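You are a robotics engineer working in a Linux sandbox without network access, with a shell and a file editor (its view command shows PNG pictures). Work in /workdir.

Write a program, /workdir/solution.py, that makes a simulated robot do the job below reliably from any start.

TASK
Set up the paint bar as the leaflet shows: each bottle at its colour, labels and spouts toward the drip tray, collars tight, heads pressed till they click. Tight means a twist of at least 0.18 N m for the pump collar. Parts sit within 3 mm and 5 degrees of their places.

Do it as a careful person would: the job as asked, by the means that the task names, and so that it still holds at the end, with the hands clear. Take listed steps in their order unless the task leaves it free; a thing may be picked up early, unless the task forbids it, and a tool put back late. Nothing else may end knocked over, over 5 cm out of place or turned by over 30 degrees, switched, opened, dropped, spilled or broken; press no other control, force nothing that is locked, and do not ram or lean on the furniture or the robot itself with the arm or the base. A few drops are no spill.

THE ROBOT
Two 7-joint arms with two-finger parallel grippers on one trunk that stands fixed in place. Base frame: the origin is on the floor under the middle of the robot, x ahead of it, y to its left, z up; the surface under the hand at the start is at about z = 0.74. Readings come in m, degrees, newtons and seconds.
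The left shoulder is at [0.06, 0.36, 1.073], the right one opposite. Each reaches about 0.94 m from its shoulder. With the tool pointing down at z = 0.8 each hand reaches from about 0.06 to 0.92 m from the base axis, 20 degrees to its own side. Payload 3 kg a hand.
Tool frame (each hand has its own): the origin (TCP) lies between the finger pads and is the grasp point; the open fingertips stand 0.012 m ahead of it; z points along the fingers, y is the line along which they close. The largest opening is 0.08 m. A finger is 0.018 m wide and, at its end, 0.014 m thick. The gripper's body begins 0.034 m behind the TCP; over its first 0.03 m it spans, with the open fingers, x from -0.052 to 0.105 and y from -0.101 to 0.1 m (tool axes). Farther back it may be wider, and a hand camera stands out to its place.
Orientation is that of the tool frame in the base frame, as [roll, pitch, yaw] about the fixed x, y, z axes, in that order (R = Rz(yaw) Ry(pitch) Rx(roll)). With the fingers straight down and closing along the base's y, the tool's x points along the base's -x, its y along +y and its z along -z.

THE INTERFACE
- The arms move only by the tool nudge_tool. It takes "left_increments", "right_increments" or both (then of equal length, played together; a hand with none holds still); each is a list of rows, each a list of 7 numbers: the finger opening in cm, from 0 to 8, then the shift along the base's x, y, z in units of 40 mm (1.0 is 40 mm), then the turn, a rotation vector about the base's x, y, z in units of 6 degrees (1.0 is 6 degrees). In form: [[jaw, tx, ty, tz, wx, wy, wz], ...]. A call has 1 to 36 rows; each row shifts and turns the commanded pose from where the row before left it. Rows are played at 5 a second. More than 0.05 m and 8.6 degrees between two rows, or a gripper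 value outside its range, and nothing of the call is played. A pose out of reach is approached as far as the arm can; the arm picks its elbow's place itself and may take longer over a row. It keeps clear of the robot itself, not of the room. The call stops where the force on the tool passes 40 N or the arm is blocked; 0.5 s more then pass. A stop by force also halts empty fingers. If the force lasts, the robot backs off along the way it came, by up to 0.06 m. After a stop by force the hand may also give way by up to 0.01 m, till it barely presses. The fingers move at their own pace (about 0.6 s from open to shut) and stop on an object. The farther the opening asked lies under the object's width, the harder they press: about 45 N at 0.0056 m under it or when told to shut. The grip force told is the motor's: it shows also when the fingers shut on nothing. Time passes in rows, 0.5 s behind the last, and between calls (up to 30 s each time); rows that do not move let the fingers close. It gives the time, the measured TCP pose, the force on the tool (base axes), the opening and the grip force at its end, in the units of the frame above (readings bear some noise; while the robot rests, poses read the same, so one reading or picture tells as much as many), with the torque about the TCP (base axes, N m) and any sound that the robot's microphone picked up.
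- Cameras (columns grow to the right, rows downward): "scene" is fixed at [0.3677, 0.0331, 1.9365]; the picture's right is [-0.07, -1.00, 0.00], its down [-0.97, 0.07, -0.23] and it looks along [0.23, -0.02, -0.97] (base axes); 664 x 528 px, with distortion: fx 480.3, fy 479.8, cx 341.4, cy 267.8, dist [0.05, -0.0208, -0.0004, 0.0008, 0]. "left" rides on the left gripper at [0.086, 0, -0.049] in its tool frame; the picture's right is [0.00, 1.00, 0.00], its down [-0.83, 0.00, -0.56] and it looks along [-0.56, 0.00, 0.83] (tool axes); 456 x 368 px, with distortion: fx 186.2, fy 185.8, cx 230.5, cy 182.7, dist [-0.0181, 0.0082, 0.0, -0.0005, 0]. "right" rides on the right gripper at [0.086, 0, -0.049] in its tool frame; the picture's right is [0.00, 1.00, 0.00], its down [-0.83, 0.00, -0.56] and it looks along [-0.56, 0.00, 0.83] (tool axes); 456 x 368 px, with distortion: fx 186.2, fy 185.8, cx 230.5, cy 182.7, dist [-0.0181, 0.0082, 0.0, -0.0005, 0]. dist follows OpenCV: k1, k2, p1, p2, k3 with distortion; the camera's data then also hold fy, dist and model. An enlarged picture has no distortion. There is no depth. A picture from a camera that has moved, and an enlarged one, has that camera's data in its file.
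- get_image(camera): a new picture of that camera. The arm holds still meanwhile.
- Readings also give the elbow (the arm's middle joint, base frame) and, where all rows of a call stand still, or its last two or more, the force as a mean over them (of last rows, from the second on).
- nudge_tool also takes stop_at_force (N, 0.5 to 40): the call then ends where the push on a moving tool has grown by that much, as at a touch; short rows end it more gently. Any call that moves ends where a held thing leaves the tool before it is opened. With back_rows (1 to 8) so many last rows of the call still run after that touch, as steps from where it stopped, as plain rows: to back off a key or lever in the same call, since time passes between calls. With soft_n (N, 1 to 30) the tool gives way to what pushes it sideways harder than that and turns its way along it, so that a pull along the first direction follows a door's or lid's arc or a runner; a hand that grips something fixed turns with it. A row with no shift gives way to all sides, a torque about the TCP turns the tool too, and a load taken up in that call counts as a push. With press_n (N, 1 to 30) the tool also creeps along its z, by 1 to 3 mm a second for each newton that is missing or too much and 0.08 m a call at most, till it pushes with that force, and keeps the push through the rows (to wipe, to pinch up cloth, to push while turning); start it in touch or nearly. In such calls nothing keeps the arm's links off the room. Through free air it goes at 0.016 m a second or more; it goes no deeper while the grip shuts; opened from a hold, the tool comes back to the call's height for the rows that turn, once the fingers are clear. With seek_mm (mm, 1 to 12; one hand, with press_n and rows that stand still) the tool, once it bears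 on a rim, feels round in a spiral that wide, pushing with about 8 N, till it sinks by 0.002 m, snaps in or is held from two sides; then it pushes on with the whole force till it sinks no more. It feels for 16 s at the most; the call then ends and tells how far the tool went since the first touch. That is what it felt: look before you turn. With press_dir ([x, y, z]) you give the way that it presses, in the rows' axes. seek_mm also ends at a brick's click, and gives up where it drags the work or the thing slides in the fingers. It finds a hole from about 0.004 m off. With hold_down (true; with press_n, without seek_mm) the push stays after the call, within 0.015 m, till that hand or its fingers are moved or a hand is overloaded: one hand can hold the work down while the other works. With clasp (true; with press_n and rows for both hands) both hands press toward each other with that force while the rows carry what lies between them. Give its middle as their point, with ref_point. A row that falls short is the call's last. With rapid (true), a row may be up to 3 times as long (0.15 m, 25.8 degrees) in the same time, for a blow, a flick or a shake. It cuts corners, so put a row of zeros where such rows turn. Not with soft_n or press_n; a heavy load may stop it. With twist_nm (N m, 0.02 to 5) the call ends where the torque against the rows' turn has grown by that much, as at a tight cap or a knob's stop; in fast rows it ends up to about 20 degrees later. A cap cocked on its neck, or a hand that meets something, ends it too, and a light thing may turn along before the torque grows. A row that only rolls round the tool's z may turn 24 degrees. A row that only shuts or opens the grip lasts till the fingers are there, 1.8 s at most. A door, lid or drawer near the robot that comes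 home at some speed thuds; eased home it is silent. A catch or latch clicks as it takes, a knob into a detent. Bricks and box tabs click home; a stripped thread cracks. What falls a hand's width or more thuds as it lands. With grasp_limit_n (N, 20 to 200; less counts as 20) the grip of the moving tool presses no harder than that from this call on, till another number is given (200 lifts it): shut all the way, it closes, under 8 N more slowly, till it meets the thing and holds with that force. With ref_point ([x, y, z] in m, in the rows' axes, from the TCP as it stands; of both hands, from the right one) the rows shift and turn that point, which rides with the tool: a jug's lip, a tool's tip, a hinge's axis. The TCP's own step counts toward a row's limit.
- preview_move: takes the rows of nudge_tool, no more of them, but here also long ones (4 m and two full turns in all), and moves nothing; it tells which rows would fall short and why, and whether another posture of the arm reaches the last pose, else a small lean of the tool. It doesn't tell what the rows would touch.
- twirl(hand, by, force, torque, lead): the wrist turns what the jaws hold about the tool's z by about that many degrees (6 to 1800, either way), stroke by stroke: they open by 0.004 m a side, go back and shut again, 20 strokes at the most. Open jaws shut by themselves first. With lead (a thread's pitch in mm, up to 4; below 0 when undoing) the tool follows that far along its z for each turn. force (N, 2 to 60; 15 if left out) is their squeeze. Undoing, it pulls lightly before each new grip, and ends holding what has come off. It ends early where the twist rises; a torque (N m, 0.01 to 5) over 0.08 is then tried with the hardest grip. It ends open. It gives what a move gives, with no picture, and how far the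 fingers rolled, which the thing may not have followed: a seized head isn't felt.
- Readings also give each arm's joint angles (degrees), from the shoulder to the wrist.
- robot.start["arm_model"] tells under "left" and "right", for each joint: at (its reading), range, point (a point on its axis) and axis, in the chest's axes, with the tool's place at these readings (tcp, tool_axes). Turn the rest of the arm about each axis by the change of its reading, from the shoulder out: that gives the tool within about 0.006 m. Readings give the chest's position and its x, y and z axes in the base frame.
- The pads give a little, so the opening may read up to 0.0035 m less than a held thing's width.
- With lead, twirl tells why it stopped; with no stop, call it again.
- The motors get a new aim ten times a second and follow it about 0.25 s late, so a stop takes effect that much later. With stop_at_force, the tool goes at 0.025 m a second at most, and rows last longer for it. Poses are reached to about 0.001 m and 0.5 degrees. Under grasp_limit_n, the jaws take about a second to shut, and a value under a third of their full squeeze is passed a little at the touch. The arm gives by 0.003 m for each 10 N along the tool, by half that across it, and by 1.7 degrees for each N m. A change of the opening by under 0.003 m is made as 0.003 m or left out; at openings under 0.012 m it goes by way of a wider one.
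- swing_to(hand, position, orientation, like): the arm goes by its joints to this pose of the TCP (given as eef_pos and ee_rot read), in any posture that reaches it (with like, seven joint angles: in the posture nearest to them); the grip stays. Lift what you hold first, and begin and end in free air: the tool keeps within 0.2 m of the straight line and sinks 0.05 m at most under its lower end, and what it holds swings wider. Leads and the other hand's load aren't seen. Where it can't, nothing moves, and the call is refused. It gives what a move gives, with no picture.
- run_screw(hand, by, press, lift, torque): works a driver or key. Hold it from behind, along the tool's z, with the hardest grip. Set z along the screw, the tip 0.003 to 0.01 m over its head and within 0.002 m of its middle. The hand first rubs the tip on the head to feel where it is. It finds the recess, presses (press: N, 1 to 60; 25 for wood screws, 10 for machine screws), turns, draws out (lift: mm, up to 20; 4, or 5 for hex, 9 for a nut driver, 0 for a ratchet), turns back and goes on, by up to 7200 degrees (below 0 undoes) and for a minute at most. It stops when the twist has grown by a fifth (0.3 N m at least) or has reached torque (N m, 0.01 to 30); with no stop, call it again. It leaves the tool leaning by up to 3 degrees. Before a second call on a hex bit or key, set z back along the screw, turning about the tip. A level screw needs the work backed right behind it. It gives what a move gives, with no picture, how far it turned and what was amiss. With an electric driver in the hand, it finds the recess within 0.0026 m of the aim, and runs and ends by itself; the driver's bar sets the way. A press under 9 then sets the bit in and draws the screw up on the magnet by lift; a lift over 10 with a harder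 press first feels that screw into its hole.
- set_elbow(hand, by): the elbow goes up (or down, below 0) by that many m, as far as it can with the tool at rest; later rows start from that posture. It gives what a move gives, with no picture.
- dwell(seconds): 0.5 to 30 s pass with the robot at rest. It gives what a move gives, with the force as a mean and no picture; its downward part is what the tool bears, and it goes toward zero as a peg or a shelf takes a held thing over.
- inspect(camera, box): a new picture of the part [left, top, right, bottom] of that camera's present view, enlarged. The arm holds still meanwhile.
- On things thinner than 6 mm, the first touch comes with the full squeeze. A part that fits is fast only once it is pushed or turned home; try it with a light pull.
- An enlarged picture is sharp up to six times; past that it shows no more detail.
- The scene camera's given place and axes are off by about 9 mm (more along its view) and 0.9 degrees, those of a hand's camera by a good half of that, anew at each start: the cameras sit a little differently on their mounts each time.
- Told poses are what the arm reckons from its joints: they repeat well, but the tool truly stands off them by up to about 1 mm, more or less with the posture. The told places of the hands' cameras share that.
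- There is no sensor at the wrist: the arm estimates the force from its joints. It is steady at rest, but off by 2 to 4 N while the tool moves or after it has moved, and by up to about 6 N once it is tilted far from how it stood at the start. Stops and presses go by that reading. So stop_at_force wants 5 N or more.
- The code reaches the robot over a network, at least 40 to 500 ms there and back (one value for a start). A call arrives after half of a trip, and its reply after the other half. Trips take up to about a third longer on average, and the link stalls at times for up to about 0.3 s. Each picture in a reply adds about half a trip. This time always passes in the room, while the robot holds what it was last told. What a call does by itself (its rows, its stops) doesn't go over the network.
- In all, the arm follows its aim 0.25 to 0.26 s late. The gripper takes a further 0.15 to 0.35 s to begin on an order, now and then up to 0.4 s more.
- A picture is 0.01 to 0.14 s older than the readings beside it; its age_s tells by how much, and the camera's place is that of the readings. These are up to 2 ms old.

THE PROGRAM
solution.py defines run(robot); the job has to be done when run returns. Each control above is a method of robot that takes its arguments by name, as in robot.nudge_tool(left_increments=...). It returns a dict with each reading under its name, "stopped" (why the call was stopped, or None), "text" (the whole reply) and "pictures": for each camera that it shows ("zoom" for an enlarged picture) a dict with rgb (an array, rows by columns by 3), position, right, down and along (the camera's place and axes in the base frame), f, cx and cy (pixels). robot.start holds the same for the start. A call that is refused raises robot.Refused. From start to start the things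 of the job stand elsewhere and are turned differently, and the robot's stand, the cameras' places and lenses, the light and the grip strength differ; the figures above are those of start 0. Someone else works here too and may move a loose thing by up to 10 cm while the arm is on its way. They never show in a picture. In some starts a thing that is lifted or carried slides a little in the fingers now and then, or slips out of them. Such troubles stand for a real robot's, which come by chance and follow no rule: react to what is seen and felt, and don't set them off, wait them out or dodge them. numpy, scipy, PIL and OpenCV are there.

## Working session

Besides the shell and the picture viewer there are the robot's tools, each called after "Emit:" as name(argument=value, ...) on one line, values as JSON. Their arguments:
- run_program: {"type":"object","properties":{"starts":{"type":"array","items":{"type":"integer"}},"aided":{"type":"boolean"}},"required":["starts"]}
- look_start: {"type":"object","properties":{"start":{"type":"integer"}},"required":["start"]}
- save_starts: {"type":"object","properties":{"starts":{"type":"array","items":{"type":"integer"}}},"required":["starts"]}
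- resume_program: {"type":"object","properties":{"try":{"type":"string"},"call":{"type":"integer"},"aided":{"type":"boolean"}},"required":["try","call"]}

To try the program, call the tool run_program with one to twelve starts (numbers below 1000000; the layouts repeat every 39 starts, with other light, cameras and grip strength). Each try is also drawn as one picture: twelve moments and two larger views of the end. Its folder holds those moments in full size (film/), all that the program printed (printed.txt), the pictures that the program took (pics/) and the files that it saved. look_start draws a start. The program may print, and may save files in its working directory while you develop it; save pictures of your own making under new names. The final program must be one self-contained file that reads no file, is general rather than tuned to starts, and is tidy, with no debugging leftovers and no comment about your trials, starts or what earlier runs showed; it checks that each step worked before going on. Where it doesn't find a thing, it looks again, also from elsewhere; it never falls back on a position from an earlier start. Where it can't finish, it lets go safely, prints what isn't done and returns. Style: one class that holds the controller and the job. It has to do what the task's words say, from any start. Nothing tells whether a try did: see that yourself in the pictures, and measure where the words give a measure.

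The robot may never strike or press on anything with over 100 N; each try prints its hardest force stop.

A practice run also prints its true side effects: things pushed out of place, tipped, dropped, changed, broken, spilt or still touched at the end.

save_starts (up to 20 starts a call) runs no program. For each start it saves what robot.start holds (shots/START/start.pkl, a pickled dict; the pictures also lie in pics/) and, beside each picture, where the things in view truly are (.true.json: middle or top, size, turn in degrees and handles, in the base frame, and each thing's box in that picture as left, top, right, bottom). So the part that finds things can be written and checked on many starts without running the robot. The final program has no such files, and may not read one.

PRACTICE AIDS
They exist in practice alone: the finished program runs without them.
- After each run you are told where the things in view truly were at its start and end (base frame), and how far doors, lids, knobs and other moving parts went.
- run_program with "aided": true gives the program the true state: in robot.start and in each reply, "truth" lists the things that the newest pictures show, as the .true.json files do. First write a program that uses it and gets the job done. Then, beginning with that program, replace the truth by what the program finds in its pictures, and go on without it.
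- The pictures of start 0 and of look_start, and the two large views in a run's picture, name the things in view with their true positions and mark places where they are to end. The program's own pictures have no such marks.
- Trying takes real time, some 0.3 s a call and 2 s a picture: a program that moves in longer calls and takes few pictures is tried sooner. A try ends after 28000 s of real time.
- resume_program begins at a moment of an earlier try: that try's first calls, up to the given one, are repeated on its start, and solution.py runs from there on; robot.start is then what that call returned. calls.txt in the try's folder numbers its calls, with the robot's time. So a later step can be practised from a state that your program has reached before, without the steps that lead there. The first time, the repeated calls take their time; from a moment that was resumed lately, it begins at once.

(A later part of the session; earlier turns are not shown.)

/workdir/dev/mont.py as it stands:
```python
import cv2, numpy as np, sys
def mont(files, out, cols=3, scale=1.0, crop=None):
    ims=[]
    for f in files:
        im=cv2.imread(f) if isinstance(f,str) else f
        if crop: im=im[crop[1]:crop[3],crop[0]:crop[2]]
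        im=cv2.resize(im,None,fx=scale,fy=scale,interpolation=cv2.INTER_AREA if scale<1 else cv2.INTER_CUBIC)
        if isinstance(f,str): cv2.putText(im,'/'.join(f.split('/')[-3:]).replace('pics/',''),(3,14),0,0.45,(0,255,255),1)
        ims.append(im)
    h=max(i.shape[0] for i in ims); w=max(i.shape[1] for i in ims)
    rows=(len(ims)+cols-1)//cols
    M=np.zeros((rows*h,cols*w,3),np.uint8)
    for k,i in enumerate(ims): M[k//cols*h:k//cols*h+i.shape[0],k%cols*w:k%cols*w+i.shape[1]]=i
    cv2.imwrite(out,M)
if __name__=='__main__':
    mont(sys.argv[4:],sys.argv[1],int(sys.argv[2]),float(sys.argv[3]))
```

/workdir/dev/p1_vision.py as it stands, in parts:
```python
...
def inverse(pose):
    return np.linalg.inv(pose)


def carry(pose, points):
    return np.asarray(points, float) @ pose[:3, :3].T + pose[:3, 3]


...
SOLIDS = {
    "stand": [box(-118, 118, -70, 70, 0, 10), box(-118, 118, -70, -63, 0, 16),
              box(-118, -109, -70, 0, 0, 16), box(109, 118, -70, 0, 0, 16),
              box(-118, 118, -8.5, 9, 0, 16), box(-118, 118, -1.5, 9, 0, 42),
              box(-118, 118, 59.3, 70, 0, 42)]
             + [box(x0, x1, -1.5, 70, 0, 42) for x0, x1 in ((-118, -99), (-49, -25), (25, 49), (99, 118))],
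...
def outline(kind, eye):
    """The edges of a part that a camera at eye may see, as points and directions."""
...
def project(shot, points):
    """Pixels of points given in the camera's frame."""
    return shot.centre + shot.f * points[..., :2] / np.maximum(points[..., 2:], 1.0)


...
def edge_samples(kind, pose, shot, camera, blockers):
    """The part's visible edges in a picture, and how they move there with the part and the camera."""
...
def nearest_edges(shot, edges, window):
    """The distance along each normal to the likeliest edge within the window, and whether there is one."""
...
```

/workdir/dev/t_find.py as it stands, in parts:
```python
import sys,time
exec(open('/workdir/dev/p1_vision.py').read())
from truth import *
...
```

```bash
cd /workdir; n=$(grep -n "install collar" runs/016_start2/out.txt | head -1 | cut -d: -f1); tail -n +$n runs/016_start2/out.txt | cut -c1-170 | sed 's/stopped in row/STOP/' | head -100
```

```text
393   683  install collar8 
398   695     fit#80 barrel n2 q 0.91 at [639.5 -17.9 863.5] -50.2 step [ 0.1 -0.2 -0.2 -0.1 -0.   0. ] err [ 0.4  0.1 -0. ] tilt 0.1/0
402   703     fit#81 collar n2 q 0.57 at [ 586.  -147.4  739.2] 0.0 step [-0.  -0.4 -0.8 -2.  -0.8  0. ] err [ 0.9 -0.1 -0.3] tilt 2.1/0
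402   703   take collar8 plan(left cost 3.7 at [ 0.  0. 19.] head -75 lean 0 yaw 270)
404   708      fit#82 collar n1 q 0.94 at [ 586.1 -147.6  739.1] 0.0 step [ 0.2 -0.2 -0.1  0.4  0.1  0. ] err [ 1.  -0.3 -0.4] tilt 1.7/0
404   708      fit#83 collar n3 q 0.68 at [ 585.9 -147.   739.4] 0.0 step [-0.1  0.4  0.3  1.5  0.5  0. ] err [ 0.9  0.1 -0.1] tilt 0.5/0
408   714      . left 5 [ 585.8 -147.1  757.8] F [-0.6, -1.0, -1.0] T [0.17, -0.14, 0.02] w 0.052  
413   720   put collar8  plan(left cost 3.7 at [ 0.  0. 19.] head -75 lean 0 yaw 270)
415   724      fit#84 collar n1 q 0.76 at [639.9 -17.5 923.4] 10.0 step [0.5 0.  0.2 0.1 0.3 0. ] err [ 0.9  0.5 -0.1] tilt 0.2/0
416   724      fit#85 barrel n1 q 0.95 at [639.6 -17.4 863.6] -50.2 step [ 0.1  0.5  0.1  0.2  0.  -0. ] err [0.6 0.6 0.1] tilt 0.1/0
416   724      fit#86 barrel n3 q 0.92 at [639.5 -17.9 863.4] -50.2 step [ 0.1  0.  -0.1 -0.   0.1 -0. ] err [ 0.5  0.1 -0.1] tilt 0.2/0
420   731      . left 16 [639.2 -17.9 880.3] F [-1.5, 0.2, -1.1] T [0.14, -0.18, -0.07] w 0.034  
421   733      . left 4 [639.6 -18.1 877.5] F [-1.4, 0.0, 2.8] T [0.04, -0.01, -0.13] w 0.034  
421   733   tighten left collar8
422   734      . left 3 [639.4 -18.2 876.6] F [-1.2, -1.7, 0.3] T [0.19, -0.09, -0.15] w 0.044  
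423   738      . left 18 [639.9 -18.1 877. ] F [-0.6, -0.3, -2.9] T [0.07, 0.02, -0.12] w 0.044  
424   739      . left 2 [638.9 -18.3 876.9] F [-1.3, 0.4, -2.5] T [0.03, -0.03, -0.16] w 0.044  
425   740      . left 2 [639.9 -17.1 876.8] F [-1.6, -1.4, -0.5] T [0.32, -0.21, -0.07] w 0.044  
426   741      . left 2 [639.4 -18.4 876.9] F [-0.7, 0.5, -1.4] T [-0.02, -0.22, -0.15] w 0.044  
427   743      . left 3 [639.3 -18.4 876.8] F [-1.2, 0.0, 0.2] T [0.04, -0.2, -0.14] w 0.0335  
428   744      . left 36 [639.7 -18.5 876.7] F [-2.1, 0.4, -1.3] T [-0.04, -0.31, -0.14] w 0.0335 STOP 3 (left hand): the torque grew by the amount asked; the c
429   750      . left 34 [639.4 -18.  875.3] F [-1.0, 0.1, -0.6] T [0.02, -0.34, -0.05] w 0.0335 STOP 20 (left hand): the torque grew by the amount asked; the c
430   754      . left 15 [639.7 -17.9 874.6] F [-2.2, -0.2, -2.3] T [0.12, -0.45, -0.2] w 0.0335  
431   756      . left 3 [639.7 -18.1 874.6] F [-2.2, 0.4, -2.3] T [0.15, -0.43, -0.19] w 0.0445  
432   764      . left 36 [639.2 -17.9 874.2] F [-0.7, 0.0, -0.7] T [0.1, -0.25, -0.12] w 0.0445  
433   764      . left 1 [639.2 -18.  874.3] F [-0.7, 0.1, -0.8] T [0.1, -0.26, -0.12] w 0.0445  
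434   765      . left 2 [639.2 -18.  874.3] F [-0.6, 0.1, -0.8] T [0.11, -0.23, -0.1] w 0.0445  
435   766      . left 2 [640.  -17.9 874.6] F [0.5, -1.3, -1.4] T [0.33, -0.15, -0.1] w 0.0445  
436   767      . left 2 [639.9 -17.8 874.6] F [0.5, -1.3, -1.4] T [0.34, -0.14, -0.1] w 0.0445  
437   769      . left 3 [639.8 -17.5 873.8] F [-2.1, 1.6, -1.3] T [-0.06, -0.43, -0.15] w 0.034  
438   770      . left 36 [638.9 -18.5 874. ] F [-2.3, 0.6, -0.4] T [0.05, -0.17, -0.11] w 0.034 STOP 3 (left hand): the torque grew by the amount asked; the com
439   774      . left 35 [640.2 -17.9 873.2] F [-0.2, 1.2, -0.4] T [0.01, -0.26, -0.13] w 0.034 STOP 10 (left hand): the torque grew by the amount asked; the co
440   782      . left 26 [639.1 -17.8 871.8] F [0.2, -1.1, -0.3] T [-0.02, -0.06, -0.34] w 0.034 STOP 22 (left hand): the torque grew by the amount asked; the c
441   783      . left 4 [638.7 -18.2 871.8] F [-0.4, -1.0, -0.9] T [0.13, 0.1, -0.02] w 0.034 STOP 2 (left hand): the torque grew by the amount asked; the comma
442   784      . left 3 [639.2 -17.8 871.7] F [-3.0, 0.0, -1.7] T [0.1, -0.31, -0.19] w 0.034  
443   786      . left 3 [639.6 -17.9 871.8] F [-1.2, 1.1, -2.0] T [-0.14, -0.14, -0.11] w 0.044  
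444   793      . left 36 [639.5 -17.9 875.8] F [0.2, -0.8, -1.6] T [0.04, 0.14, -0.17] w 0.044  
445   794      . left 1 [639.6 -17.8 875.8] F [0.2, -0.7, -1.6] T [0.01, 0.12, -0.18] w 0.044  
446   795      . left 2 [639.4 -18.2 874.9] F [-1.2, -1.7, 0.1] T [0.12, -0.19, -0.04] w 0.044  
447   796      . left 2 [639.7 -17.9 873.4] F [-0.5, 0.7, -3.2] T [-0.17, -0.11, -0.07] w 0.044  
448   797      . left 2 [639.6 -18.1 874.7] F [0.7, 2.4, -0.8] T [-0.21, 0.04, -0.13] w 0.044  
449   799      . left 3 [639.6 -18.1 874.8] F [0.6, 2.3, -0.8] T [-0.2, 0.05, -0.15] w 0.0338  
450   800      . left 36 [639.5 -18.  874.7] F [-0.5, 0.8, -1.5] T [0.05, -0.15, -0.08] w 0.0338 STOP 4 (left hand): the torque grew by the amount asked; the co
451   804      . left 36 [640.1 -18.  874.4] F [0.1, 0.7, -1.2] T [-0.07, -0.24, -0.02] w 0.0338 STOP 14 (left hand): the torque grew by the amount asked; the c
452   805      . left 3 [640.  -18.2 874.4] F [-1.1, 0.9, -1.8] T [-0.03, -0.27, -0.22] w 0.0338  
453   806      . left 36 [639.8 -17.9 874.4] F [1.0, 1.2, -2.9] T [-0.04, 0.03, -0.23] w 0.0338 STOP 3 (left hand): the torque grew by the amount asked; the com
454   807      . left 36 [639.8 -17.9 874.4] F [-0.9, 1.3, -2.4] T [-0.2, -0.03, -0.05] w 0.0338 STOP 3 (left hand): the torque grew by the amount asked; the co
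455   811      . left 36 [640.  -18.2 874.2] F [0.5, -1.7, -2.3] T [0.14, -0.02, -0.02] w 0.0338 STOP 13 (left hand): the torque grew by the amount asked; the c
456   812      . left 3 [640.  -18.3 873.9] F [-1.1, -1.9, -2.0] T [0.16, -0.04, -0.12] w 0.0338  
457   819      . left 36 [639.6 -18.1 873.6] F [-2.1, -2.5, 0.7] T [0.36, -0.4, -0.14] w 0.0338 STOP 23 (left hand): the torque grew by the amount asked; the co
458   820      . left 36 [639.9 -17.8 873.7] F [-1.5, 0.1, -1.2] T [-0.05, -0.37, -0.18] w 0.0338 STOP 3 (left hand): the torque grew by the amount asked; the c
459   821      . left 36 [639.8 -18.7 873.4] F [-1.5, -0.6, -1.0] T [0.21, -0.44, 0.07] w 0.0338 STOP 4 (left hand): the torque grew by the amount asked; the co
460   822      . left 3 [639.5 -18.8 873.6] F [-1.5, 0.4, -1.3] T [0.17, -0.32, 0.03] w 0.0338  
461   823      . left 3 [639.5 -18.9 873.6] F [-2.1, 0.9, 0.0] T [0.05, -0.2, 0.05] w 0.0338  
462   825      . left 3 [639.6 -19.  873.7] F [-0.5, 0.6, -1.9] T [0.0, -0.13, -0.14] w 0.0338  
463   826      . left 36 [639.4 -18.3 873.6] F [-1.7, -0.2, -2.6] T [0.13, -0.48, 0.0] w 0.0338 STOP 3 (left hand): the torque grew by the amount asked; the com
464   827      . left 3 [639.1 -18.5 873.6] F [-3.1, 0.4, -1.8] T [0.02, -0.34, -0.01] w 0.0338  
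465   828      . left 3 [639.1 -18.6 873.5] F [-1.6, 0.9, -2.4] T [-0.1, -0.22, -0.01] w 0.0338  
466   829      . left 3 [639.  -18.7 873.5] F [-1.4, -1.3, -2.1] T [0.33, -0.12, -0.03] w 0.0338  
467   830      . left 3 [639.  -18.8 873.5] F [-1.7, 0.4, -1.9] T [0.04, -0.17, 0.03] w 0.0338  
468   832      . left 3 [638.9 -18.8 873.4] F [0.4, 0.5, -2.0] T [0.11, -0.1, -0.01] w 0.0338  
469   833      . left 3 [638.9 -18.9 873.3] F [-0.8, 0.2, -1.2] T [-0.05, -0.09, 0.01] w 0.0338  
470   834      . left 3 [638.8 -19.  873.3] F [-0.7, 0.4, -0.1] T [-0.15, -0.21, -0.02] w 0.0338  
471   835      . left 3 [638.8 -19.  873.3] F [0.4, -1.1, -0.5] T [0.09, -0.03, 0.11] w 0.0338  
472   842      . left 33 [639.8 -17.7 872.8] F [-1.9, -0.8, -1.5] T [0.0, -0.32, -0.14] w 0.0338  
473   844      . left 3 [639.8 -17.7 872.8] F [-1.4, -0.9, -1.6] T [0.03, -0.35, -0.14] w 0.0437  
474   852      . left 36 [640.3 -17.5 873. ] F [-0.7, -0.8, -2.8] T [0.05, -0.22, -0.22] w 0.0437  
475   852      . left 1 [640.3 -17.6 873. ] F [-1.0, -0.3, -3.2] T [0.03, -0.22, -0.21] w 0.0437  
476   853      . left 2 [639.2 -17.5 874.1] F [2.0, 1.2, -0.9] T [0.01, 0.23, -0.07] w 0.0437  
477   854      . left 2 [639.6 -18.  875.2] F [-1.0, 0.6, -2.2] T [0.14, -0.05, -0.22] w 0.0437  
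478   855      . left 2 [639.3 -18.5 873.8] F [-1.0, 1.0, -2.2] T [0.14, -0.11, -0.2] w 0.0437  
479   857      . left 3 [639.3 -18.5 873.8] F [-1.4, 1.2, -2.1] T [0.11, -0.14, -0.2] w 0.0335  
480   859      . left 36 [639.3 -18.1 873.9] F [-1.9, -1.4, -0.8] T [-0.09, -0.42, -0.08] w 0.0335 STOP 4 (left hand): the torque grew by the amount asked; the 
481   860      . left 3 [639.2 -17.7 874. ] F [-1.6, -0.9, 0.7] T [0.04, -0.19, -0.04] w 0.0335  
482   861      . left 3 [639.1 -17.8 874. ] F [-0.6, 1.3, 0.2] T [-0.19, -0.19, 0.07] w 0.0335  
483   862      . left 3 [639.  -18.  873.9] F [0.0, 1.3, -2.0] T [-0.28, -0.01, -0.01] w 0.0335  
484   863      . left 3 [639.  -18.  873.9] F [0.3, -0.2, -0.5] T [-0.2, -0.01, -0.01] w 0.0335  
485   864      . left 3 [639.8 -17.9 873.9] F [-1.8, 1.0, -0.2] T [-0.26, -0.29, 0.01] w 0.0335  
486   866      . left 3 [639.7 -17.6 873.9] F [0.1, 0.3, 0.6] T [-0.21, -0.2, -0.06] w 0.0335  
487   867      . left 3 [639.9 -17.8 873.9] F [-1.4, 0.6, 0.6] T [-0.17, -0.49, -0.22] w 0.0335  
488   868      . left 36 [639.1 -18.  873.9] F [-2.1, -0.7, -3.4] T [0.09, -0.43, -0.15] w 0.0335 STOP 3 (left hand): the torque grew by the amount asked; the c
489   870      . left 36 [639.2 -18.1 873.7] F [-0.8, -0.7, -2.2] T [0.15, -0.4, -0.04] w 0.0335 STOP 5 (left hand): the torque grew by the amount asked; the co
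490   871      . left 3 [639.3 -17.9 873.6] F [0.4, 0.8, -2.2] T [0.2, -0.17, -0.16] w 0.0335  
491   874      . left 36 [639.6 -18.  873.6] F [-2.0, 0.8, -1.5] T [0.16, -0.42, -0.13] w 0.0335 STOP 7 (left hand): the torque grew by the amount asked; the co
492   875      . left 36 [639.5 -18.  873.7] F [1.1, -0.7, -0.5] T [0.16, 0.03, -0.15] w 0.0335 STOP 3 (left hand): the torque grew by the amount asked; the com
493   876      . left 36 [639.3 -18.2 873.6] F [-2.3, -1.6, -1.6] T [0.23, -0.37, -0.12] w 0.0335 STOP 3 (left hand): the torque grew by the amount asked; the c
494   877      . left 36 [639.2 -18.4 873.6] F [-2.2, -0.4, -1.2] T [0.06, -0.17, -0.07] w 0.033 STOP 4 (left hand): the torque grew by the amount asked; the co
495   878      . left 3 [639.2 -18.4 873.6] F [-0.3, 0.6, -0.7] T [-0.1, -0.07, 0.02] w 0.033  
496   879      . left 3 [639.3 -18.3 873.6] F [-0.5, -0.2, 0.6] T [0.04, -0.17, 0.33] w 0.033  
497   880      . left 2 [639.2 -18.4 873.6] F [-3.1, 0.2, -2.3] T [-0.09, -0.47, -0.05] w 0.033  
499   884   check_seat left collar8  270
503   890      fit#87 collar n2 q 0.71 at [639.4 -18.5 851.8] 9.8 step [-0.1  0.2  0.4 -0.  -0.   0. ] err [0.4 0.5 0.3] tilt 0.0/0
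503   890  install collar9 
510   904     fit#88 barrel n2 q 0.93 at [626.2  55.  863.8] -80.2 step [ 0.   0.3 -0.2 -0.  -0.   0. ] err [ 0.2 -0.   0.3] tilt 0.1/0
514   912     fit#89 collar n2 q 0.87 at [503.1  81.  739.3] 0.0 step [-0.9 -0.  -0.7  0.4  1.8  0. ] err [-0.6 -0.1 -0.2] tilt 1.8/0
514   912   take collar9 plan(right cost 3.8 at [ 0.  0. 19.] head -0 lean 0 yaw 240)
516   919      fit#90 collar n1 q 0.79 at [503.9  80.9 739.4] 0.0 step [ 0.8 -0.   0.2 -0.1 -0.2  0. ] err [ 0.1 -0.1 -0.1] tilt 1.6/0
516   919      fit#91 collar n3 q 0.88 at [503.6  80.9 739.9] 0.0 step [ 0.5 -0.1  0.6 -0.3 -1.7 -0. ] err [-0.4 -0.1  0.4] tilt 0.1/0
520   924      . right 5 [503.5  80.2 758.9] F [0.0, -0.3, 2.1] T [0.08, 0.04, 0.01] w 0.052  
525   930   put collar9  plan(right cost 3.8 at [ 0.  0. 19.] head -0 lean 0 yaw 240)
```

```bash
cd /workdir; python3 dev/mont.py /tmp/m.png 3 1 runs/016_start14/fit015.jpg runs/016_start0/fit020.jpg runs/016_start1/fit068.jpg runs/016_start1/fit077.jpg runs/016_start2/fit084.jpg runs/016_start1/fit069.jpg; grep -h -A1 " put " runs/016_start[12]/out.txt | grep -v "^--" | cut -c1-170
```

```text
124   238   put tray3  plan(left cost 3.0 at [106.4   0.   20. ] head -90 lean 0 yaw 180)
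126   244      fit#20 tray n1 q 0.55 at [498.3  30.3 774.9] 32.2 step [-0.1  0.2 -0.3  0.8  0.4 -0.4] err [0.3 1.2 0.9] dyaw -0.8 tilt 0.9/1
156   293   put grate4  plan(left cost 0.3 at [37.  0. 23.] head -90 lean 0 yaw 0)
158   300      fit#28 grate n1 q 0.92 at [497.5  30.5 786.9] 32.6 step [ 0.2 -0.2  0.1 -0.2 -0.1  0. ] err [-0.5  0.6  0.4] dyaw -0.4 tilt 0.5/0
195   368   put yellow bottle5  plan(left cost 0.7 at [  0.   0. 104.] head 120 lean 0 yaw 0)
197   375      fit#36 bottle n1 q 0.90 at [597.4  11.2 801.8] -147.3 step [ 0.2 -0.2  0.  -0.3 -0.2  0.2] err [-0.6  0.3 -0.2] dyaw 0.7 tilt 0.2/0
246   461   put blue bottle6  plan(left cost 0.5 at [  0.   0. 104.] head -0 lean 0 yaw 0)
248   468      fit#44 bottle n1 q 0.88 at [537.1 -29.1 802.6] -147.4 step [-0.3 -0.1  0.1  0.1  0.2  0.1] err [-0.6 -0.5 -0.4] dyaw -0.4 tilt 0.5/0
286   530   put green bottle7  plan(left cost 0.2 at [  0.   0. 104.] head -0 lean 0 yaw 0)
288   535      fit#52 bottle n1 q 0.93 at [473.7 -67.3 801.6] -147.0 step [-0.3 -0.   0.2 -0.1  0.2  0.1] err [ 0.2 -0.  -0.4] dyaw -0.0 tilt 0.6/0
325   603   put barrel11  plan(right cost 2.8 at [ 0.   0.  20.2] head 60 lean 24 yaw 90)
327   607      fit#60 barrel n1 q 0.84 at [599.7  13.3 968.2] -57.7 step [ 0.   0.7  0.2  0.4 -0.1  0. ] err [ 1.7  0.3 -0.3] tilt 0.1/1
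358   664   put barrel12  plan(right cost 3.4 at [ 0.   0.  20.9] head 60 lean 36 yaw 90)
360   670      fit#68 barrel n1 q 0.62 at [537.9 -29.4 968.6] -57.7 step [ 0.   0.1  0.  -0.1  0.   0. ] err [0.8 0.7 2.1] tilt 0.1/1
124   217   put tray3  plan(left cost 2.2 at [ 0.  24.4 20. ] head -0 lean 0 yaw 180)
126   225      fit#20 tray n1 q 1.00 at [694.9  67.3 776. ] -80.2 step [-0.1 -0.   0.  -0.1 -0.   0.2] err [-0.1  0.3  0. ] dyaw -0.2 tilt 0.3/0
158   274   put grate4  plan(left cost 0.6 at [-37.   0.  23.] head 90 lean 0 yaw 180)
160   281      fit#28 grate n1 q 0.93 at [695.5  65.2 785.9] 99.2 step [-0.3  0.1  0.  -0.1 -0.1 -0.4] err [-0.6  0.3 -0.6] dyaw -0.8 tilt 0.3/0
198   341   put yellow bottle5  plan(left cost 0.6 at [  0.   0. 104.] head -150 lean 0 yaw 0)
200   348      fit#36 bottle n1 q 0.87 at [638.9 -19.1 801.2] 99.8 step [ 0.   0.   0.1 -0.3  0.1 -0. ] err [ 0.1  0.3 -0.8] dyaw 0.8 tilt 0.5/0
238   406   put blue bottle6  plan(left cost 0.3 at [  0.   0. 104.] head -120 lean 0 yaw 0)
240   413      fit#44 bottle n1 q 0.86 at [626.6  53.7 801.8] 100.0 step [ 0.   0.2  0.2  0.3 -0.4  0. ] err [ 0.2 -0.2 -1.2] dyaw -0.0 tilt 0.3/0
275   474   put green bottle7  plan(left cost 0.6 at [  0.   0. 104.] head -120 lean 0 yaw 0)
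277   480      fit#52 bottle n1 q 0.82 at [614.3 127.2 801.4] 99.5 step [ 0.   0.3  0.1  0.3 -0.3  0. ] err [ 0.   0.2 -0.6] dyaw -0.5 tilt 0.3/0
311   538   put barrel11  plan(right cost 2.4 at [ 0.   0.  20.2] head 60 lean 24 yaw 210)
313   542      fit#60 barrel n1 q 0.93 at [638.9 -17.2 968.8] -50.2 step [ 0.1  0.5  0.1 -0.2 -0.1  0. ] err [ 0.9 -0.3  0.3] tilt 0.3/0
345   598   put barrel12  plan(right cost 3.2 at [ 0.   0.  20.9] head 60 lean 36 yaw 180)
348   604      fit#68 barrel n1 q 0.91 at [627.5  53.4 969. ] -79.7 step [ 0.1 -0.1 -0.1  0.2  0.4  0. ] err [0.4 0.5 0.5] tilt 0.3/0
379   656   put barrel13  plan(right cost 3.9 at [ 0.   0.  20.9] head 60 lean 36 yaw 180)
381   662      fit#76 barrel n1 q 0.93 at [615.2 126.3 967.9] -80.3 step [ 0.  -0.  -0.3  0.1  0.3 -0. ] err [0.1 0.3 0.4] tilt 0.3/0
413   720   put collar8  plan(left cost 3.7 at [ 0.  0. 19.] head -75 lean 0 yaw 270)
415   724      fit#84 collar n1 q 0.76 at [639.9 -17.5 923.4] 10.0 step [0.5 0.  0.2 0.1 0.3 0. ] err [ 0.9  0.5 -0.1] tilt 0.2/0
525   930   put collar9  plan(right cost 3.8 at [ 0.  0. 19.] head -0 lean 0 yaw 240)
527   934      fit#92 collar n1 q 0.83 at [626.9  55.  924.4] -20.2 step [ 0.2 -0.2  0.2  0.  -0.   0. ] err [-0.2  0.  -0.1] tilt 0.5/1
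```

View /tmp/m.png

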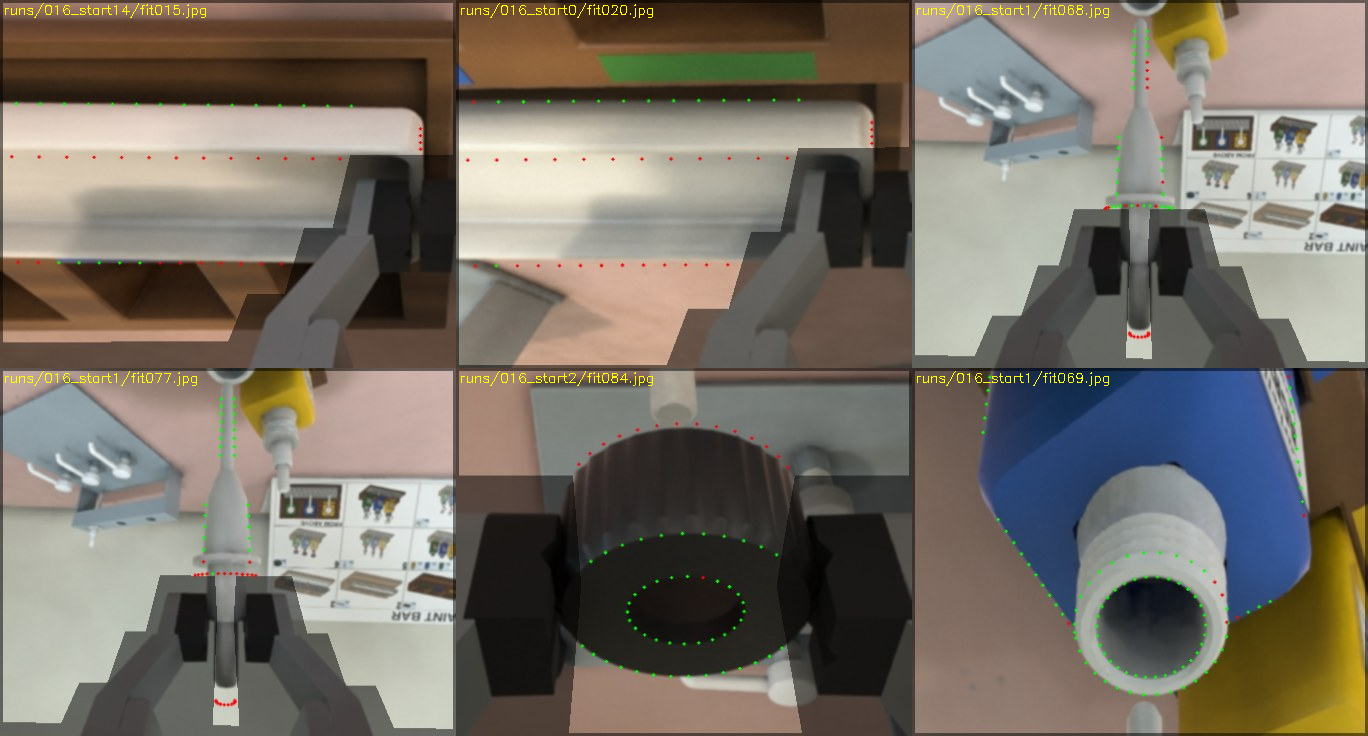

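```bash
cd /workdir
cat > solution.py <<'E'
import numpy as np
def run(robot):
    def show(tag, r): print(tag, np.round(np.array(r['left_eef_pos'])*1000,1), r['left_ee_rot'][2], r['left_ft_torque'], r['left_width'], r['left_gripper_force'], (r['stopped'] or '')[:40], [x for x in r['text'].split('\n') if x.startswith('heard')])
    Z=[0]*6
    for limit in (20, 30, 200):
        r = robot.nudge_tool(left_increments=[[4.4]+Z]*3)
        r = robot.nudge_tool(left_increments=[[4.4,0,0,0,0,0,1]]*10+[[4.4]+Z]); show('back', r)
        r = robot.nudge_tool(left_increments=[[0]+Z]*3, grasp_limit_n=limit); show(f'shut {limit}', r)
        for k in range(12):
            r = robot.nudge_tool(left_increments=[[0,0,0,0,0,0,-2.5/6]]*2+[[0]+Z]*2); show(' turn', r)
        robot.get_image(camera='left'); 
E
```

```text
(no output)
```

Emit:
resume_program(try="016_start2", call=497)

```text
start 2: the program ran to its end; ended at 949 s after 48 calls; force stops 0; side effects: pb collar1 is still touched; picture: runs/017_start2/film.png
truly, at the start (base frame, m): paint bar stand middle [0.696, 0.085, 0.761], turned 100.0 degrees; square yellow paint bottle middle [0.597, 0.335, 0.796], turned 11.0 degrees; pump barrel middle [0.853, -0.114, 0.813], turned -65.0 degrees; square blue paint bottle middle [0.553, 0.432, 0.796], turned -168.0 degrees; pump barrel middle [0.883, -0.177, 0.813], turned -65.0 degrees; square green paint bottle middle [0.468, 0.329, 0.796], turned 4.0 degrees; pump barrel middle [0.913, -0.24, 0.813], turned -65.0 degrees; drip tray middle [0.792, 0.422, 0.748], turned -92.0 degrees; steel grate middle [0.695, 0.424, 0.752], turned -79.0 degrees; pump collar middle [0.504, 0.081, 0.748], turned -31.0 degrees; pump head middle [0.758, -0.159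, 0.774], turned -65.0 degrees; pump collar middle [0.585, -0.147, 0.748], turned -76.0 degrees; pump head middle [0.788, -0.222, 0.774], turned -65.0 degrees; pump collar middle [0.718, -0.355, 0.752], turned -32.0 degrees; pump head middle [0.818, -0.285, 0.774], turned -65.0 degrees; drying board middle [0.799, -0.217, 0.788], turned -65.0 degrees
truly, at the end (base frame, m): paint bar stand middle [0.66, 0.06, 0.761], turned 100.0 degrees; square yellow paint bottle middle [0.639, -0.019, 0.808], turned 97.0 degrees; pump barrel middle [0.639, -0.019, 0.841], turned -55.0 degrees; square blue paint bottle middle [0.626, 0.054, 0.808], turned 99.0 degrees; pump barrel middle [0.626, 0.055, 0.841], turned -81.0 degrees; square green paint bottle middle [0.614, 0.127, 0.808], turned 100.0 degrees; pump barrel middle [0.614, 0.128, 0.841], turned -80.0 degrees; drip tray middle [0.695, 0.065, 0.758], turned 100.0 degrees; steel grate middle [0.696, 0.066, 0.766], turned -80.0 degrees; pump collar middle [0.504, 0.081, 0.748], turned -31.0 degrees; pump head middle [0.758, -0.159, 0.774], turned -65.0 degrees; pump collar middle [0.639, -0.019, 0.86], turned 98.0 degrees; pump head middle [0.788, -0.222, 0.774], turned -65.0 degrees; pump collar middle [0.719, -0.355, 0.752], turned -32.0 degrees; pump head middle [0.818, -0.285, 0.774], turned -65.0 degrees; drying board middle [0.799, -0.217, 0.788], turned -65.0 degrees
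0.27, 0.12] 0.034 21.1  []
 turn [638.7 -18.9 874. ] -141.8 [-0.15, -0.02, 0.24] 0.0338 20.3  []
 turn [639.4 -18.4 874. ] -146.7 [0.02, -0.09, 0.14] 0.0335 18.9  []
 turn [638.9 -18.7 874. ] -151.5 [0.18, 0.02, 0.25] 0.0333 18.4  []
 turn [639.1 -18.5 874. ] -156.3 [0.18, -0.09, 0.23] 0.0335 18.9  []
 turn [639.  -18.6 874. ] -161.6 [-0.21, -0.1, 0.11] 0.034 21.3  []
 turn [638.9 -18.6 874. ] -166.4 [0.05, -0.26, 0.16] 0.034 21.1  []
 turn [639.  -18.6 874. ] -171.8 [0.01, -0.22, -0.06] 0.034 20.7  []
 turn [638.9 -18.6 874. ] -176.7 [-0.21, -0.14, -0.2] 0.0335 19.7  []
back [638.7 -18.2 873.4] -116.7 [-0.01, -0.4, -0.1] 0.0445 0.0  []
shut 30 [638.8 -18.4 873.4] -116.7 [0.06, -0.36, -0.11] 0.0333 32.0  []
 turn [639.4 -18.1 873.2] -121.2 [0.03, -0.35, 0.25] 0.033 32.2  []
 turn [639.9 -17.6 873.1] -126.0 [0.2, -0.05, 0.17] 0.033 32.2  []
 turn [639.2 -18.6 873.1] -130.9 [-0.14, 0.11, 0.44] 0.0335 31.9  []
 turn [639.8 -17.9 873.2] -136.2 [0.03, -0.02, 0.33] 0.0338 32.3  []
 turn [639.2 -18.5 873.1] -141.2 [-0.08, -0.15, 0.05] 0.034 32.0  []
 turn [640.  -18.  873.4] -146.6 [0.22, 0.14, 0.14] 0.0335 32.1  []
 turn [638.9 -18.8 873.4] -151.8 [-0.04, 0.1, -0.08] 0.033 31.7  []
 turn [639.6 -18.2 873.4] -156.2 [-0.02, -0.25, 0.42] 0.033 31.9  []
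 turn [639.6 -18.3 873.4] -161.0 [0.19, -0.1, 0.34] 0.0335 31.9  []
 turn [639.  -18.5 873.2] -166.0 [0.1, -0.21, 0.43] 0.0338 32.2  []
 turn [639.2 -18.5 873.2] -171.5 [-0.01, -0.16, 0.17] 0.034 32.2  []
 turn [639.2 -18.4 873.2] -176.4 [-0.15, -0.12, 0.05] 0.0338 31.8  []
back [639.5 -18.7 873.7] -116.9 [0.0, 0.1, -0.04] 0.0437 0.1  []
shut 200 [639.4 -18.6 873.6] -116.9 [0.06, -0.13, -0.11] 0.0335 32.5  []
 turn [639.2 -18.5 873.6] -121.7 [0.1, -0.09, -0.07] 0.0333 30.8  []
 turn [639.5 -18.  873.7] -126.4 [0.03, -0.05, 0.28] 0.033 29.7  []
 turn [639.2 -18.4 873.7] -131.0 [0.31, -0.04, 0.67] 0.0333 31.1  []
 turn [640.  -17.7 873.7] -135.9 [0.28, -0.08, 0.3] 0.0338 32.2  []
 turn [639.  -18.8 873.6] -141.4 [0.02, -0.2, 0.22] 0.034 32.0  []
 turn [640.  -18.1 873.7] -146.2 [0.13, -0.21, 0.13] 0.0338 32.3  []
 turn [639.1 -18.6 873.9] -151.7 [-0.08, -0.11, 0.03] 0.0335 31.6  []
 turn [639.7 -18.2 873.8] -156.1 [-0.03, -0.17, 0.07] 0.033 29.5  []
 turn [638.8 -18.7 873.7] -160.9 [0.06, 0.07, 0.57] 0.0333 30.8  []
 turn [639.3 -18.5 873.7] -166.1 [-0.04, 0.02, 0.27] 0.0335 31.8  []
 turn [639.2 -18.5 873.7] -171.3 [0.07, -0.16, 0.33] 0.034 32.2  []
 turn [639.2 -18.5 873.7] -176.3 [0.16, -0.22, 0.24] 0.0338 32.7  []
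```

```bash
cd /workdir; cat runs/017_start2/printed.txt | head -50
```

```text
back [639.3 -18.6 874.2] -116.9 [0.13, -0.09, -0.03] 0.044 0.0  []
shut 20 [639.3 -18.6 874.1] -116.9 [0.11, -0.14, -0.02] 0.0333 18.3  []
 turn [639.2 -18.6 874.1] -121.2 [-0.07, -0.21, 0.14] 0.0333 18.8  []
 turn [639.5 -18.1 874.1] -126.5 [0.09, -0.26, 0.05] 0.0335 20.0  []
 turn [638.9 -18.8 874.1] -131.5 [-0.02, -0.33, 0.4] 0.034 20.8  []
 turn [639.5 -18.2 874.1] -136.6 [0.31, -0.27, 0.12] 0.034 21.1  []
 turn [638.7 -18.9 874. ] -141.8 [-0.15, -0.02, 0.24] 0.0338 20.3  []
 turn [639.4 -18.4 874. ] -146.7 [0.02, -0.09, 0.14] 0.0335 18.9  []
 turn [638.9 -18.7 874. ] -151.5 [0.18, 0.02, 0.25] 0.0333 18.4  []
 turn [639.1 -18.5 874. ] -156.3 [0.18, -0.09, 0.23] 0.0335 18.9  []
 turn [639.  -18.6 874. ] -161.6 [-0.21, -0.1, 0.11] 0.034 21.3  []
 turn [638.9 -18.6 874. ] -166.4 [0.05, -0.26, 0.16] 0.034 21.1  []
 turn [639.  -18.6 874. ] -171.8 [0.01, -0.22, -0.06] 0.034 20.7  []
 turn [638.9 -18.6 874. ] -176.7 [-0.21, -0.14, -0.2] 0.0335 19.7  []
back [638.7 -18.2 873.4] -116.7 [-0.01, -0.4, -0.1] 0.0445 0.0  []
shut 30 [638.8 -18.4 873.4] -116.7 [0.06, -0.36, -0.11] 0.0333 32.0  []
 turn [639.4 -18.1 873.2] -121.2 [0.03, -0.35, 0.25] 0.033 32.2  []
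 turn [639.9 -17.6 873.1] -126.0 [0.2, -0.05, 0.17] 0.033 32.2  []
 turn [639.2 -18.6 873.1] -130.9 [-0.14, 0.11, 0.44] 0.0335 31.9  []
 turn [639.8 -17.9 873.2] -136.2 [0.03, -0.02, 0.33] 0.0338 32.3  []
 turn [639.2 -18.5 873.1] -141.2 [-0.08, -0.15, 0.05] 0.034 32.0  []
 turn [640.  -18.  873.4] -146.6 [0.22, 0.14, 0.14] 0.0335 32.1  []
 turn [638.9 -18.8 873.4] -151.8 [-0.04, 0.1, -0.08] 0.033 31.7  []
 turn [639.6 -18.2 873.4] -156.2 [-0.02, -0.25, 0.42] 0.033 31.9  []
 turn [639.6 -18.3 873.4] -161.0 [0.19, -0.1, 0.34] 0.0335 31.9  []
 turn [639.  -18.5 873.2] -166.0 [0.1, -0.21, 0.43] 0.0338 32.2  []
 turn [639.2 -18.5 873.2] -171.5 [-0.01, -0.16, 0.17] 0.034 32.2  []
 turn [639.2 -18.4 873.2] -176.4 [-0.15, -0.12, 0.05] 0.0338 31.8  []
back [639.5 -18.7 873.7] -116.9 [0.0, 0.1, -0.04] 0.0437 0.1  []
shut 200 [639.4 -18.6 873.6] -116.9 [0.06, -0.13, -0.11] 0.0335 32.5  []
 turn [639.2 -18.5 873.6] -121.7 [0.1, -0.09, -0.07] 0.0333 30.8  []
 turn [639.5 -18.  873.7] -126.4 [0.03, -0.05, 0.28] 0.033 29.7  []
 turn [639.2 -18.4 873.7] -131.0 [0.31, -0.04, 0.67] 0.0333 31.1  []
 turn [640.  -17.7 873.7] -135.9 [0.28, -0.08, 0.3] 0.0338 32.2  []
 turn [639.  -18.8 873.6] -141.4 [0.02, -0.2, 0.22] 0.034 32.0  []
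 turn [640.  -18.1 873.7] -146.2 [0.13, -0.21, 0.13] 0.0338 32.3  []
 turn [639.1 -18.6 873.9] -151.7 [-0.08, -0.11, 0.03] 0.0335 31.6  []
 turn [639.7 -18.2 873.8] -156.1 [-0.03, -0.17, 0.07] 0.033 29.5  []
 turn [638.8 -18.7 873.7] -160.9 [0.06, 0.07, 0.57] 0.0333 30.8  []
 turn [639.3 -18.5 873.7] -166.1 [-0.04, 0.02, 0.27] 0.0335 31.8  []
 turn [639.2 -18.5 873.7] -171.3 [0.07, -0.16, 0.33] 0.034 32.2  []
 turn [639.2 -18.5 873.7] -176.3 [0.16, -0.22, 0.24] 0.0338 32.7  []
```

```bash
cd /workdir
cat > dev/rl.py <<'E'
import pickle, sys, numpy as np, cv2
from types import SimpleNamespace
exec(open('/workdir/dev/p1_vision.py').read()); exec(open('/workdir/dev/p2_job.py').read())
np.set_printoptions(suppress=True, precision=1, linewidth=200)
OFF = dict(stand=(0,0,21),tray=(0,0,8),grate=(0,0,12.5),bottle=(0,0,56),barrel=(0,0,-22.5),collar=(0,0,8.5),head=(0,-25,14),board=(0,0,48),leaflet=(0,0,133))
def load(run):
    fits, shots = pickle.load(open(f'/workdir/runs/{run}/fits.pkl', 'rb'))
    cache = {}
    def shot(c):
        if c not in cache:
            d = shots[c]; cache[c] = SimpleNamespace(**{**d, 'image': cv2.imdecode(d['jpg'], 1).astype(np.float32), 'free': cv2.imdecode(d['free'], 0).astype(np.float32) / 255}, call=c)
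        return cache[c]
    for f in fits: f['V'] = lambda f=f: [(shot(c), cam, [(p, SOLIDS[n]) for p, n in bl]) for c, cam, bl in f['views']]
    return {f['n']: f for f in fits}, shot, shots
def err(f, pose):
    c = carry(pose, OFF[f['kind']]); ts = [t for t in f['truth'] if f['kind'] != 'stand' or t['name'].endswith('stand')]
    if not ts: return np.full(3, np.nan)
    t = min(ts, key=lambda t: np.linalg.norm(np.array(t['centre']) * 1000 - c)); return c - np.array(t['centre']) * 1000
def overlay(kind, p, view, k=1):
    shot, cam, bl = view
    im = np.clip(shot.image, 0, 255).astype(np.uint8)[..., ::-1].copy(); im[shot.free < .5] //= 2
    im = cv2.resize(im, None, fx=k, fy=k, interpolation=cv2.INTER_CUBIC)
    e = edge_samples(kind, p, shot, cam, bl)
    if len(e.pixels):
        g, ok = nearest_edges(shot, e, 2)
        for u, kk in zip(e.pixels, ok & (abs(g) < np.maximum(1.2, .4 * e.scale))): cv2.circle(im, tuple((((u + .5) * k - .5) * 8).round().astype(int).tolist()), 8, (0, 255, 0) if kk else (0, 0, 255), -1, cv2.LINE_AA, 3)
    return im
def sheet(ims, cols, path='/tmp/m.png'):
    ims = list(ims) + [np.zeros_like(ims[0])] * (-len(ims) % cols)
    cv2.imwrite(path, np.vstack([np.hstack(ims[i:i + cols]) for i in range(0, len(ims), cols)]))
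def groups(kind, pose, views, w=6):
    """median residual (mm) per run of samples with the same z and radius"""
    out = {}
    for shot, cam, bl in views:
        e = edge_samples(kind, pose, shot, cam, bl)
        if not len(e.pixels): continue
        pts, _ = outline(kind, carry(inverse(pose), cam[:3, 3])); px = project(shot, carry(inverse(cam) @ pose, pts))
        g, ok = nearest_edges(shot, e, w); centre = px.mean(0)
        for u, n, gg, o, sc in zip(e.pixels, e.normals, g, ok, e.scale):
            p = pts[np.abs(px - u).sum(1).argmin()]
            if o: out.setdefault(round(p[2]), []).append(gg / sc * np.sign(n @ (u - centre)))
    return out
E
cat > /tmp/a.py <<'E'
exec(open('/workdir/dev/rl.py').read())
for kind in ('tray','collar'):
    tot={}
    for run in ('016_start14','016_start0','016_start1','016_start2'):
        F,_,_=load(run)
        for f in F.values():
            if f['kind']==kind and 1<len(f['views'])<5:
                for k,v in groups(kind,f['result'],f['V']()).items(): tot.setdefault(k,[]).extend(v)
    for k in sorted(tot): print(kind,k,len(tot[k]),np.percentile(tot[k],[10,25,50,75,90]).round(2).tolist())
F,_,_=load('016_start2')
ims=[overlay('collar',F[n]['result'],v) for n in (83,91) for v in F[n]['V']()]+[overlay('collar',F[87]['result'],v) for v in F[87]['V']()]
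F,_,_=load('016_start0'); ims.append(overlay('tray',F[19]['result'],F[19]['V']()[2]))
sheet(ims,3)
E
python3 /tmp/a.py
```

```text
tray 0 688 [-0.92, -0.34, -0.14, 0.13, 0.59]
tray 16 2772 [-0.23, -0.06, 0.08, 0.28, 0.58]
collar 0 244 [-0.86, -0.58, -0.24, -0.01, 0.28]
collar 2 24 [-0.58, -0.48, -0.4, -0.19, -0.03]
collar 3 24 [-0.55, -0.42, -0.31, -0.16, -0.08]
collar 5 24 [-0.44, -0.33, -0.24, -0.1, -0.01]
collar 7 24 [-0.47, -0.29, -0.17, -0.05, 0.02]
collar 8 24 [-0.41, -0.23, -0.09, -0.02, 0.04]
collar 10 24 [-0.42, -0.21, -0.09, -0.02, 0.07]
collar 12 24 [-0.4, -0.21, -0.04, -0.01, 0.07]
collar 13 24 [-0.34, -0.18, -0.04, -0.02, 0.04]
collar 17 646 [-0.24, -0.04, 0.04, 0.22, 0.52]
```

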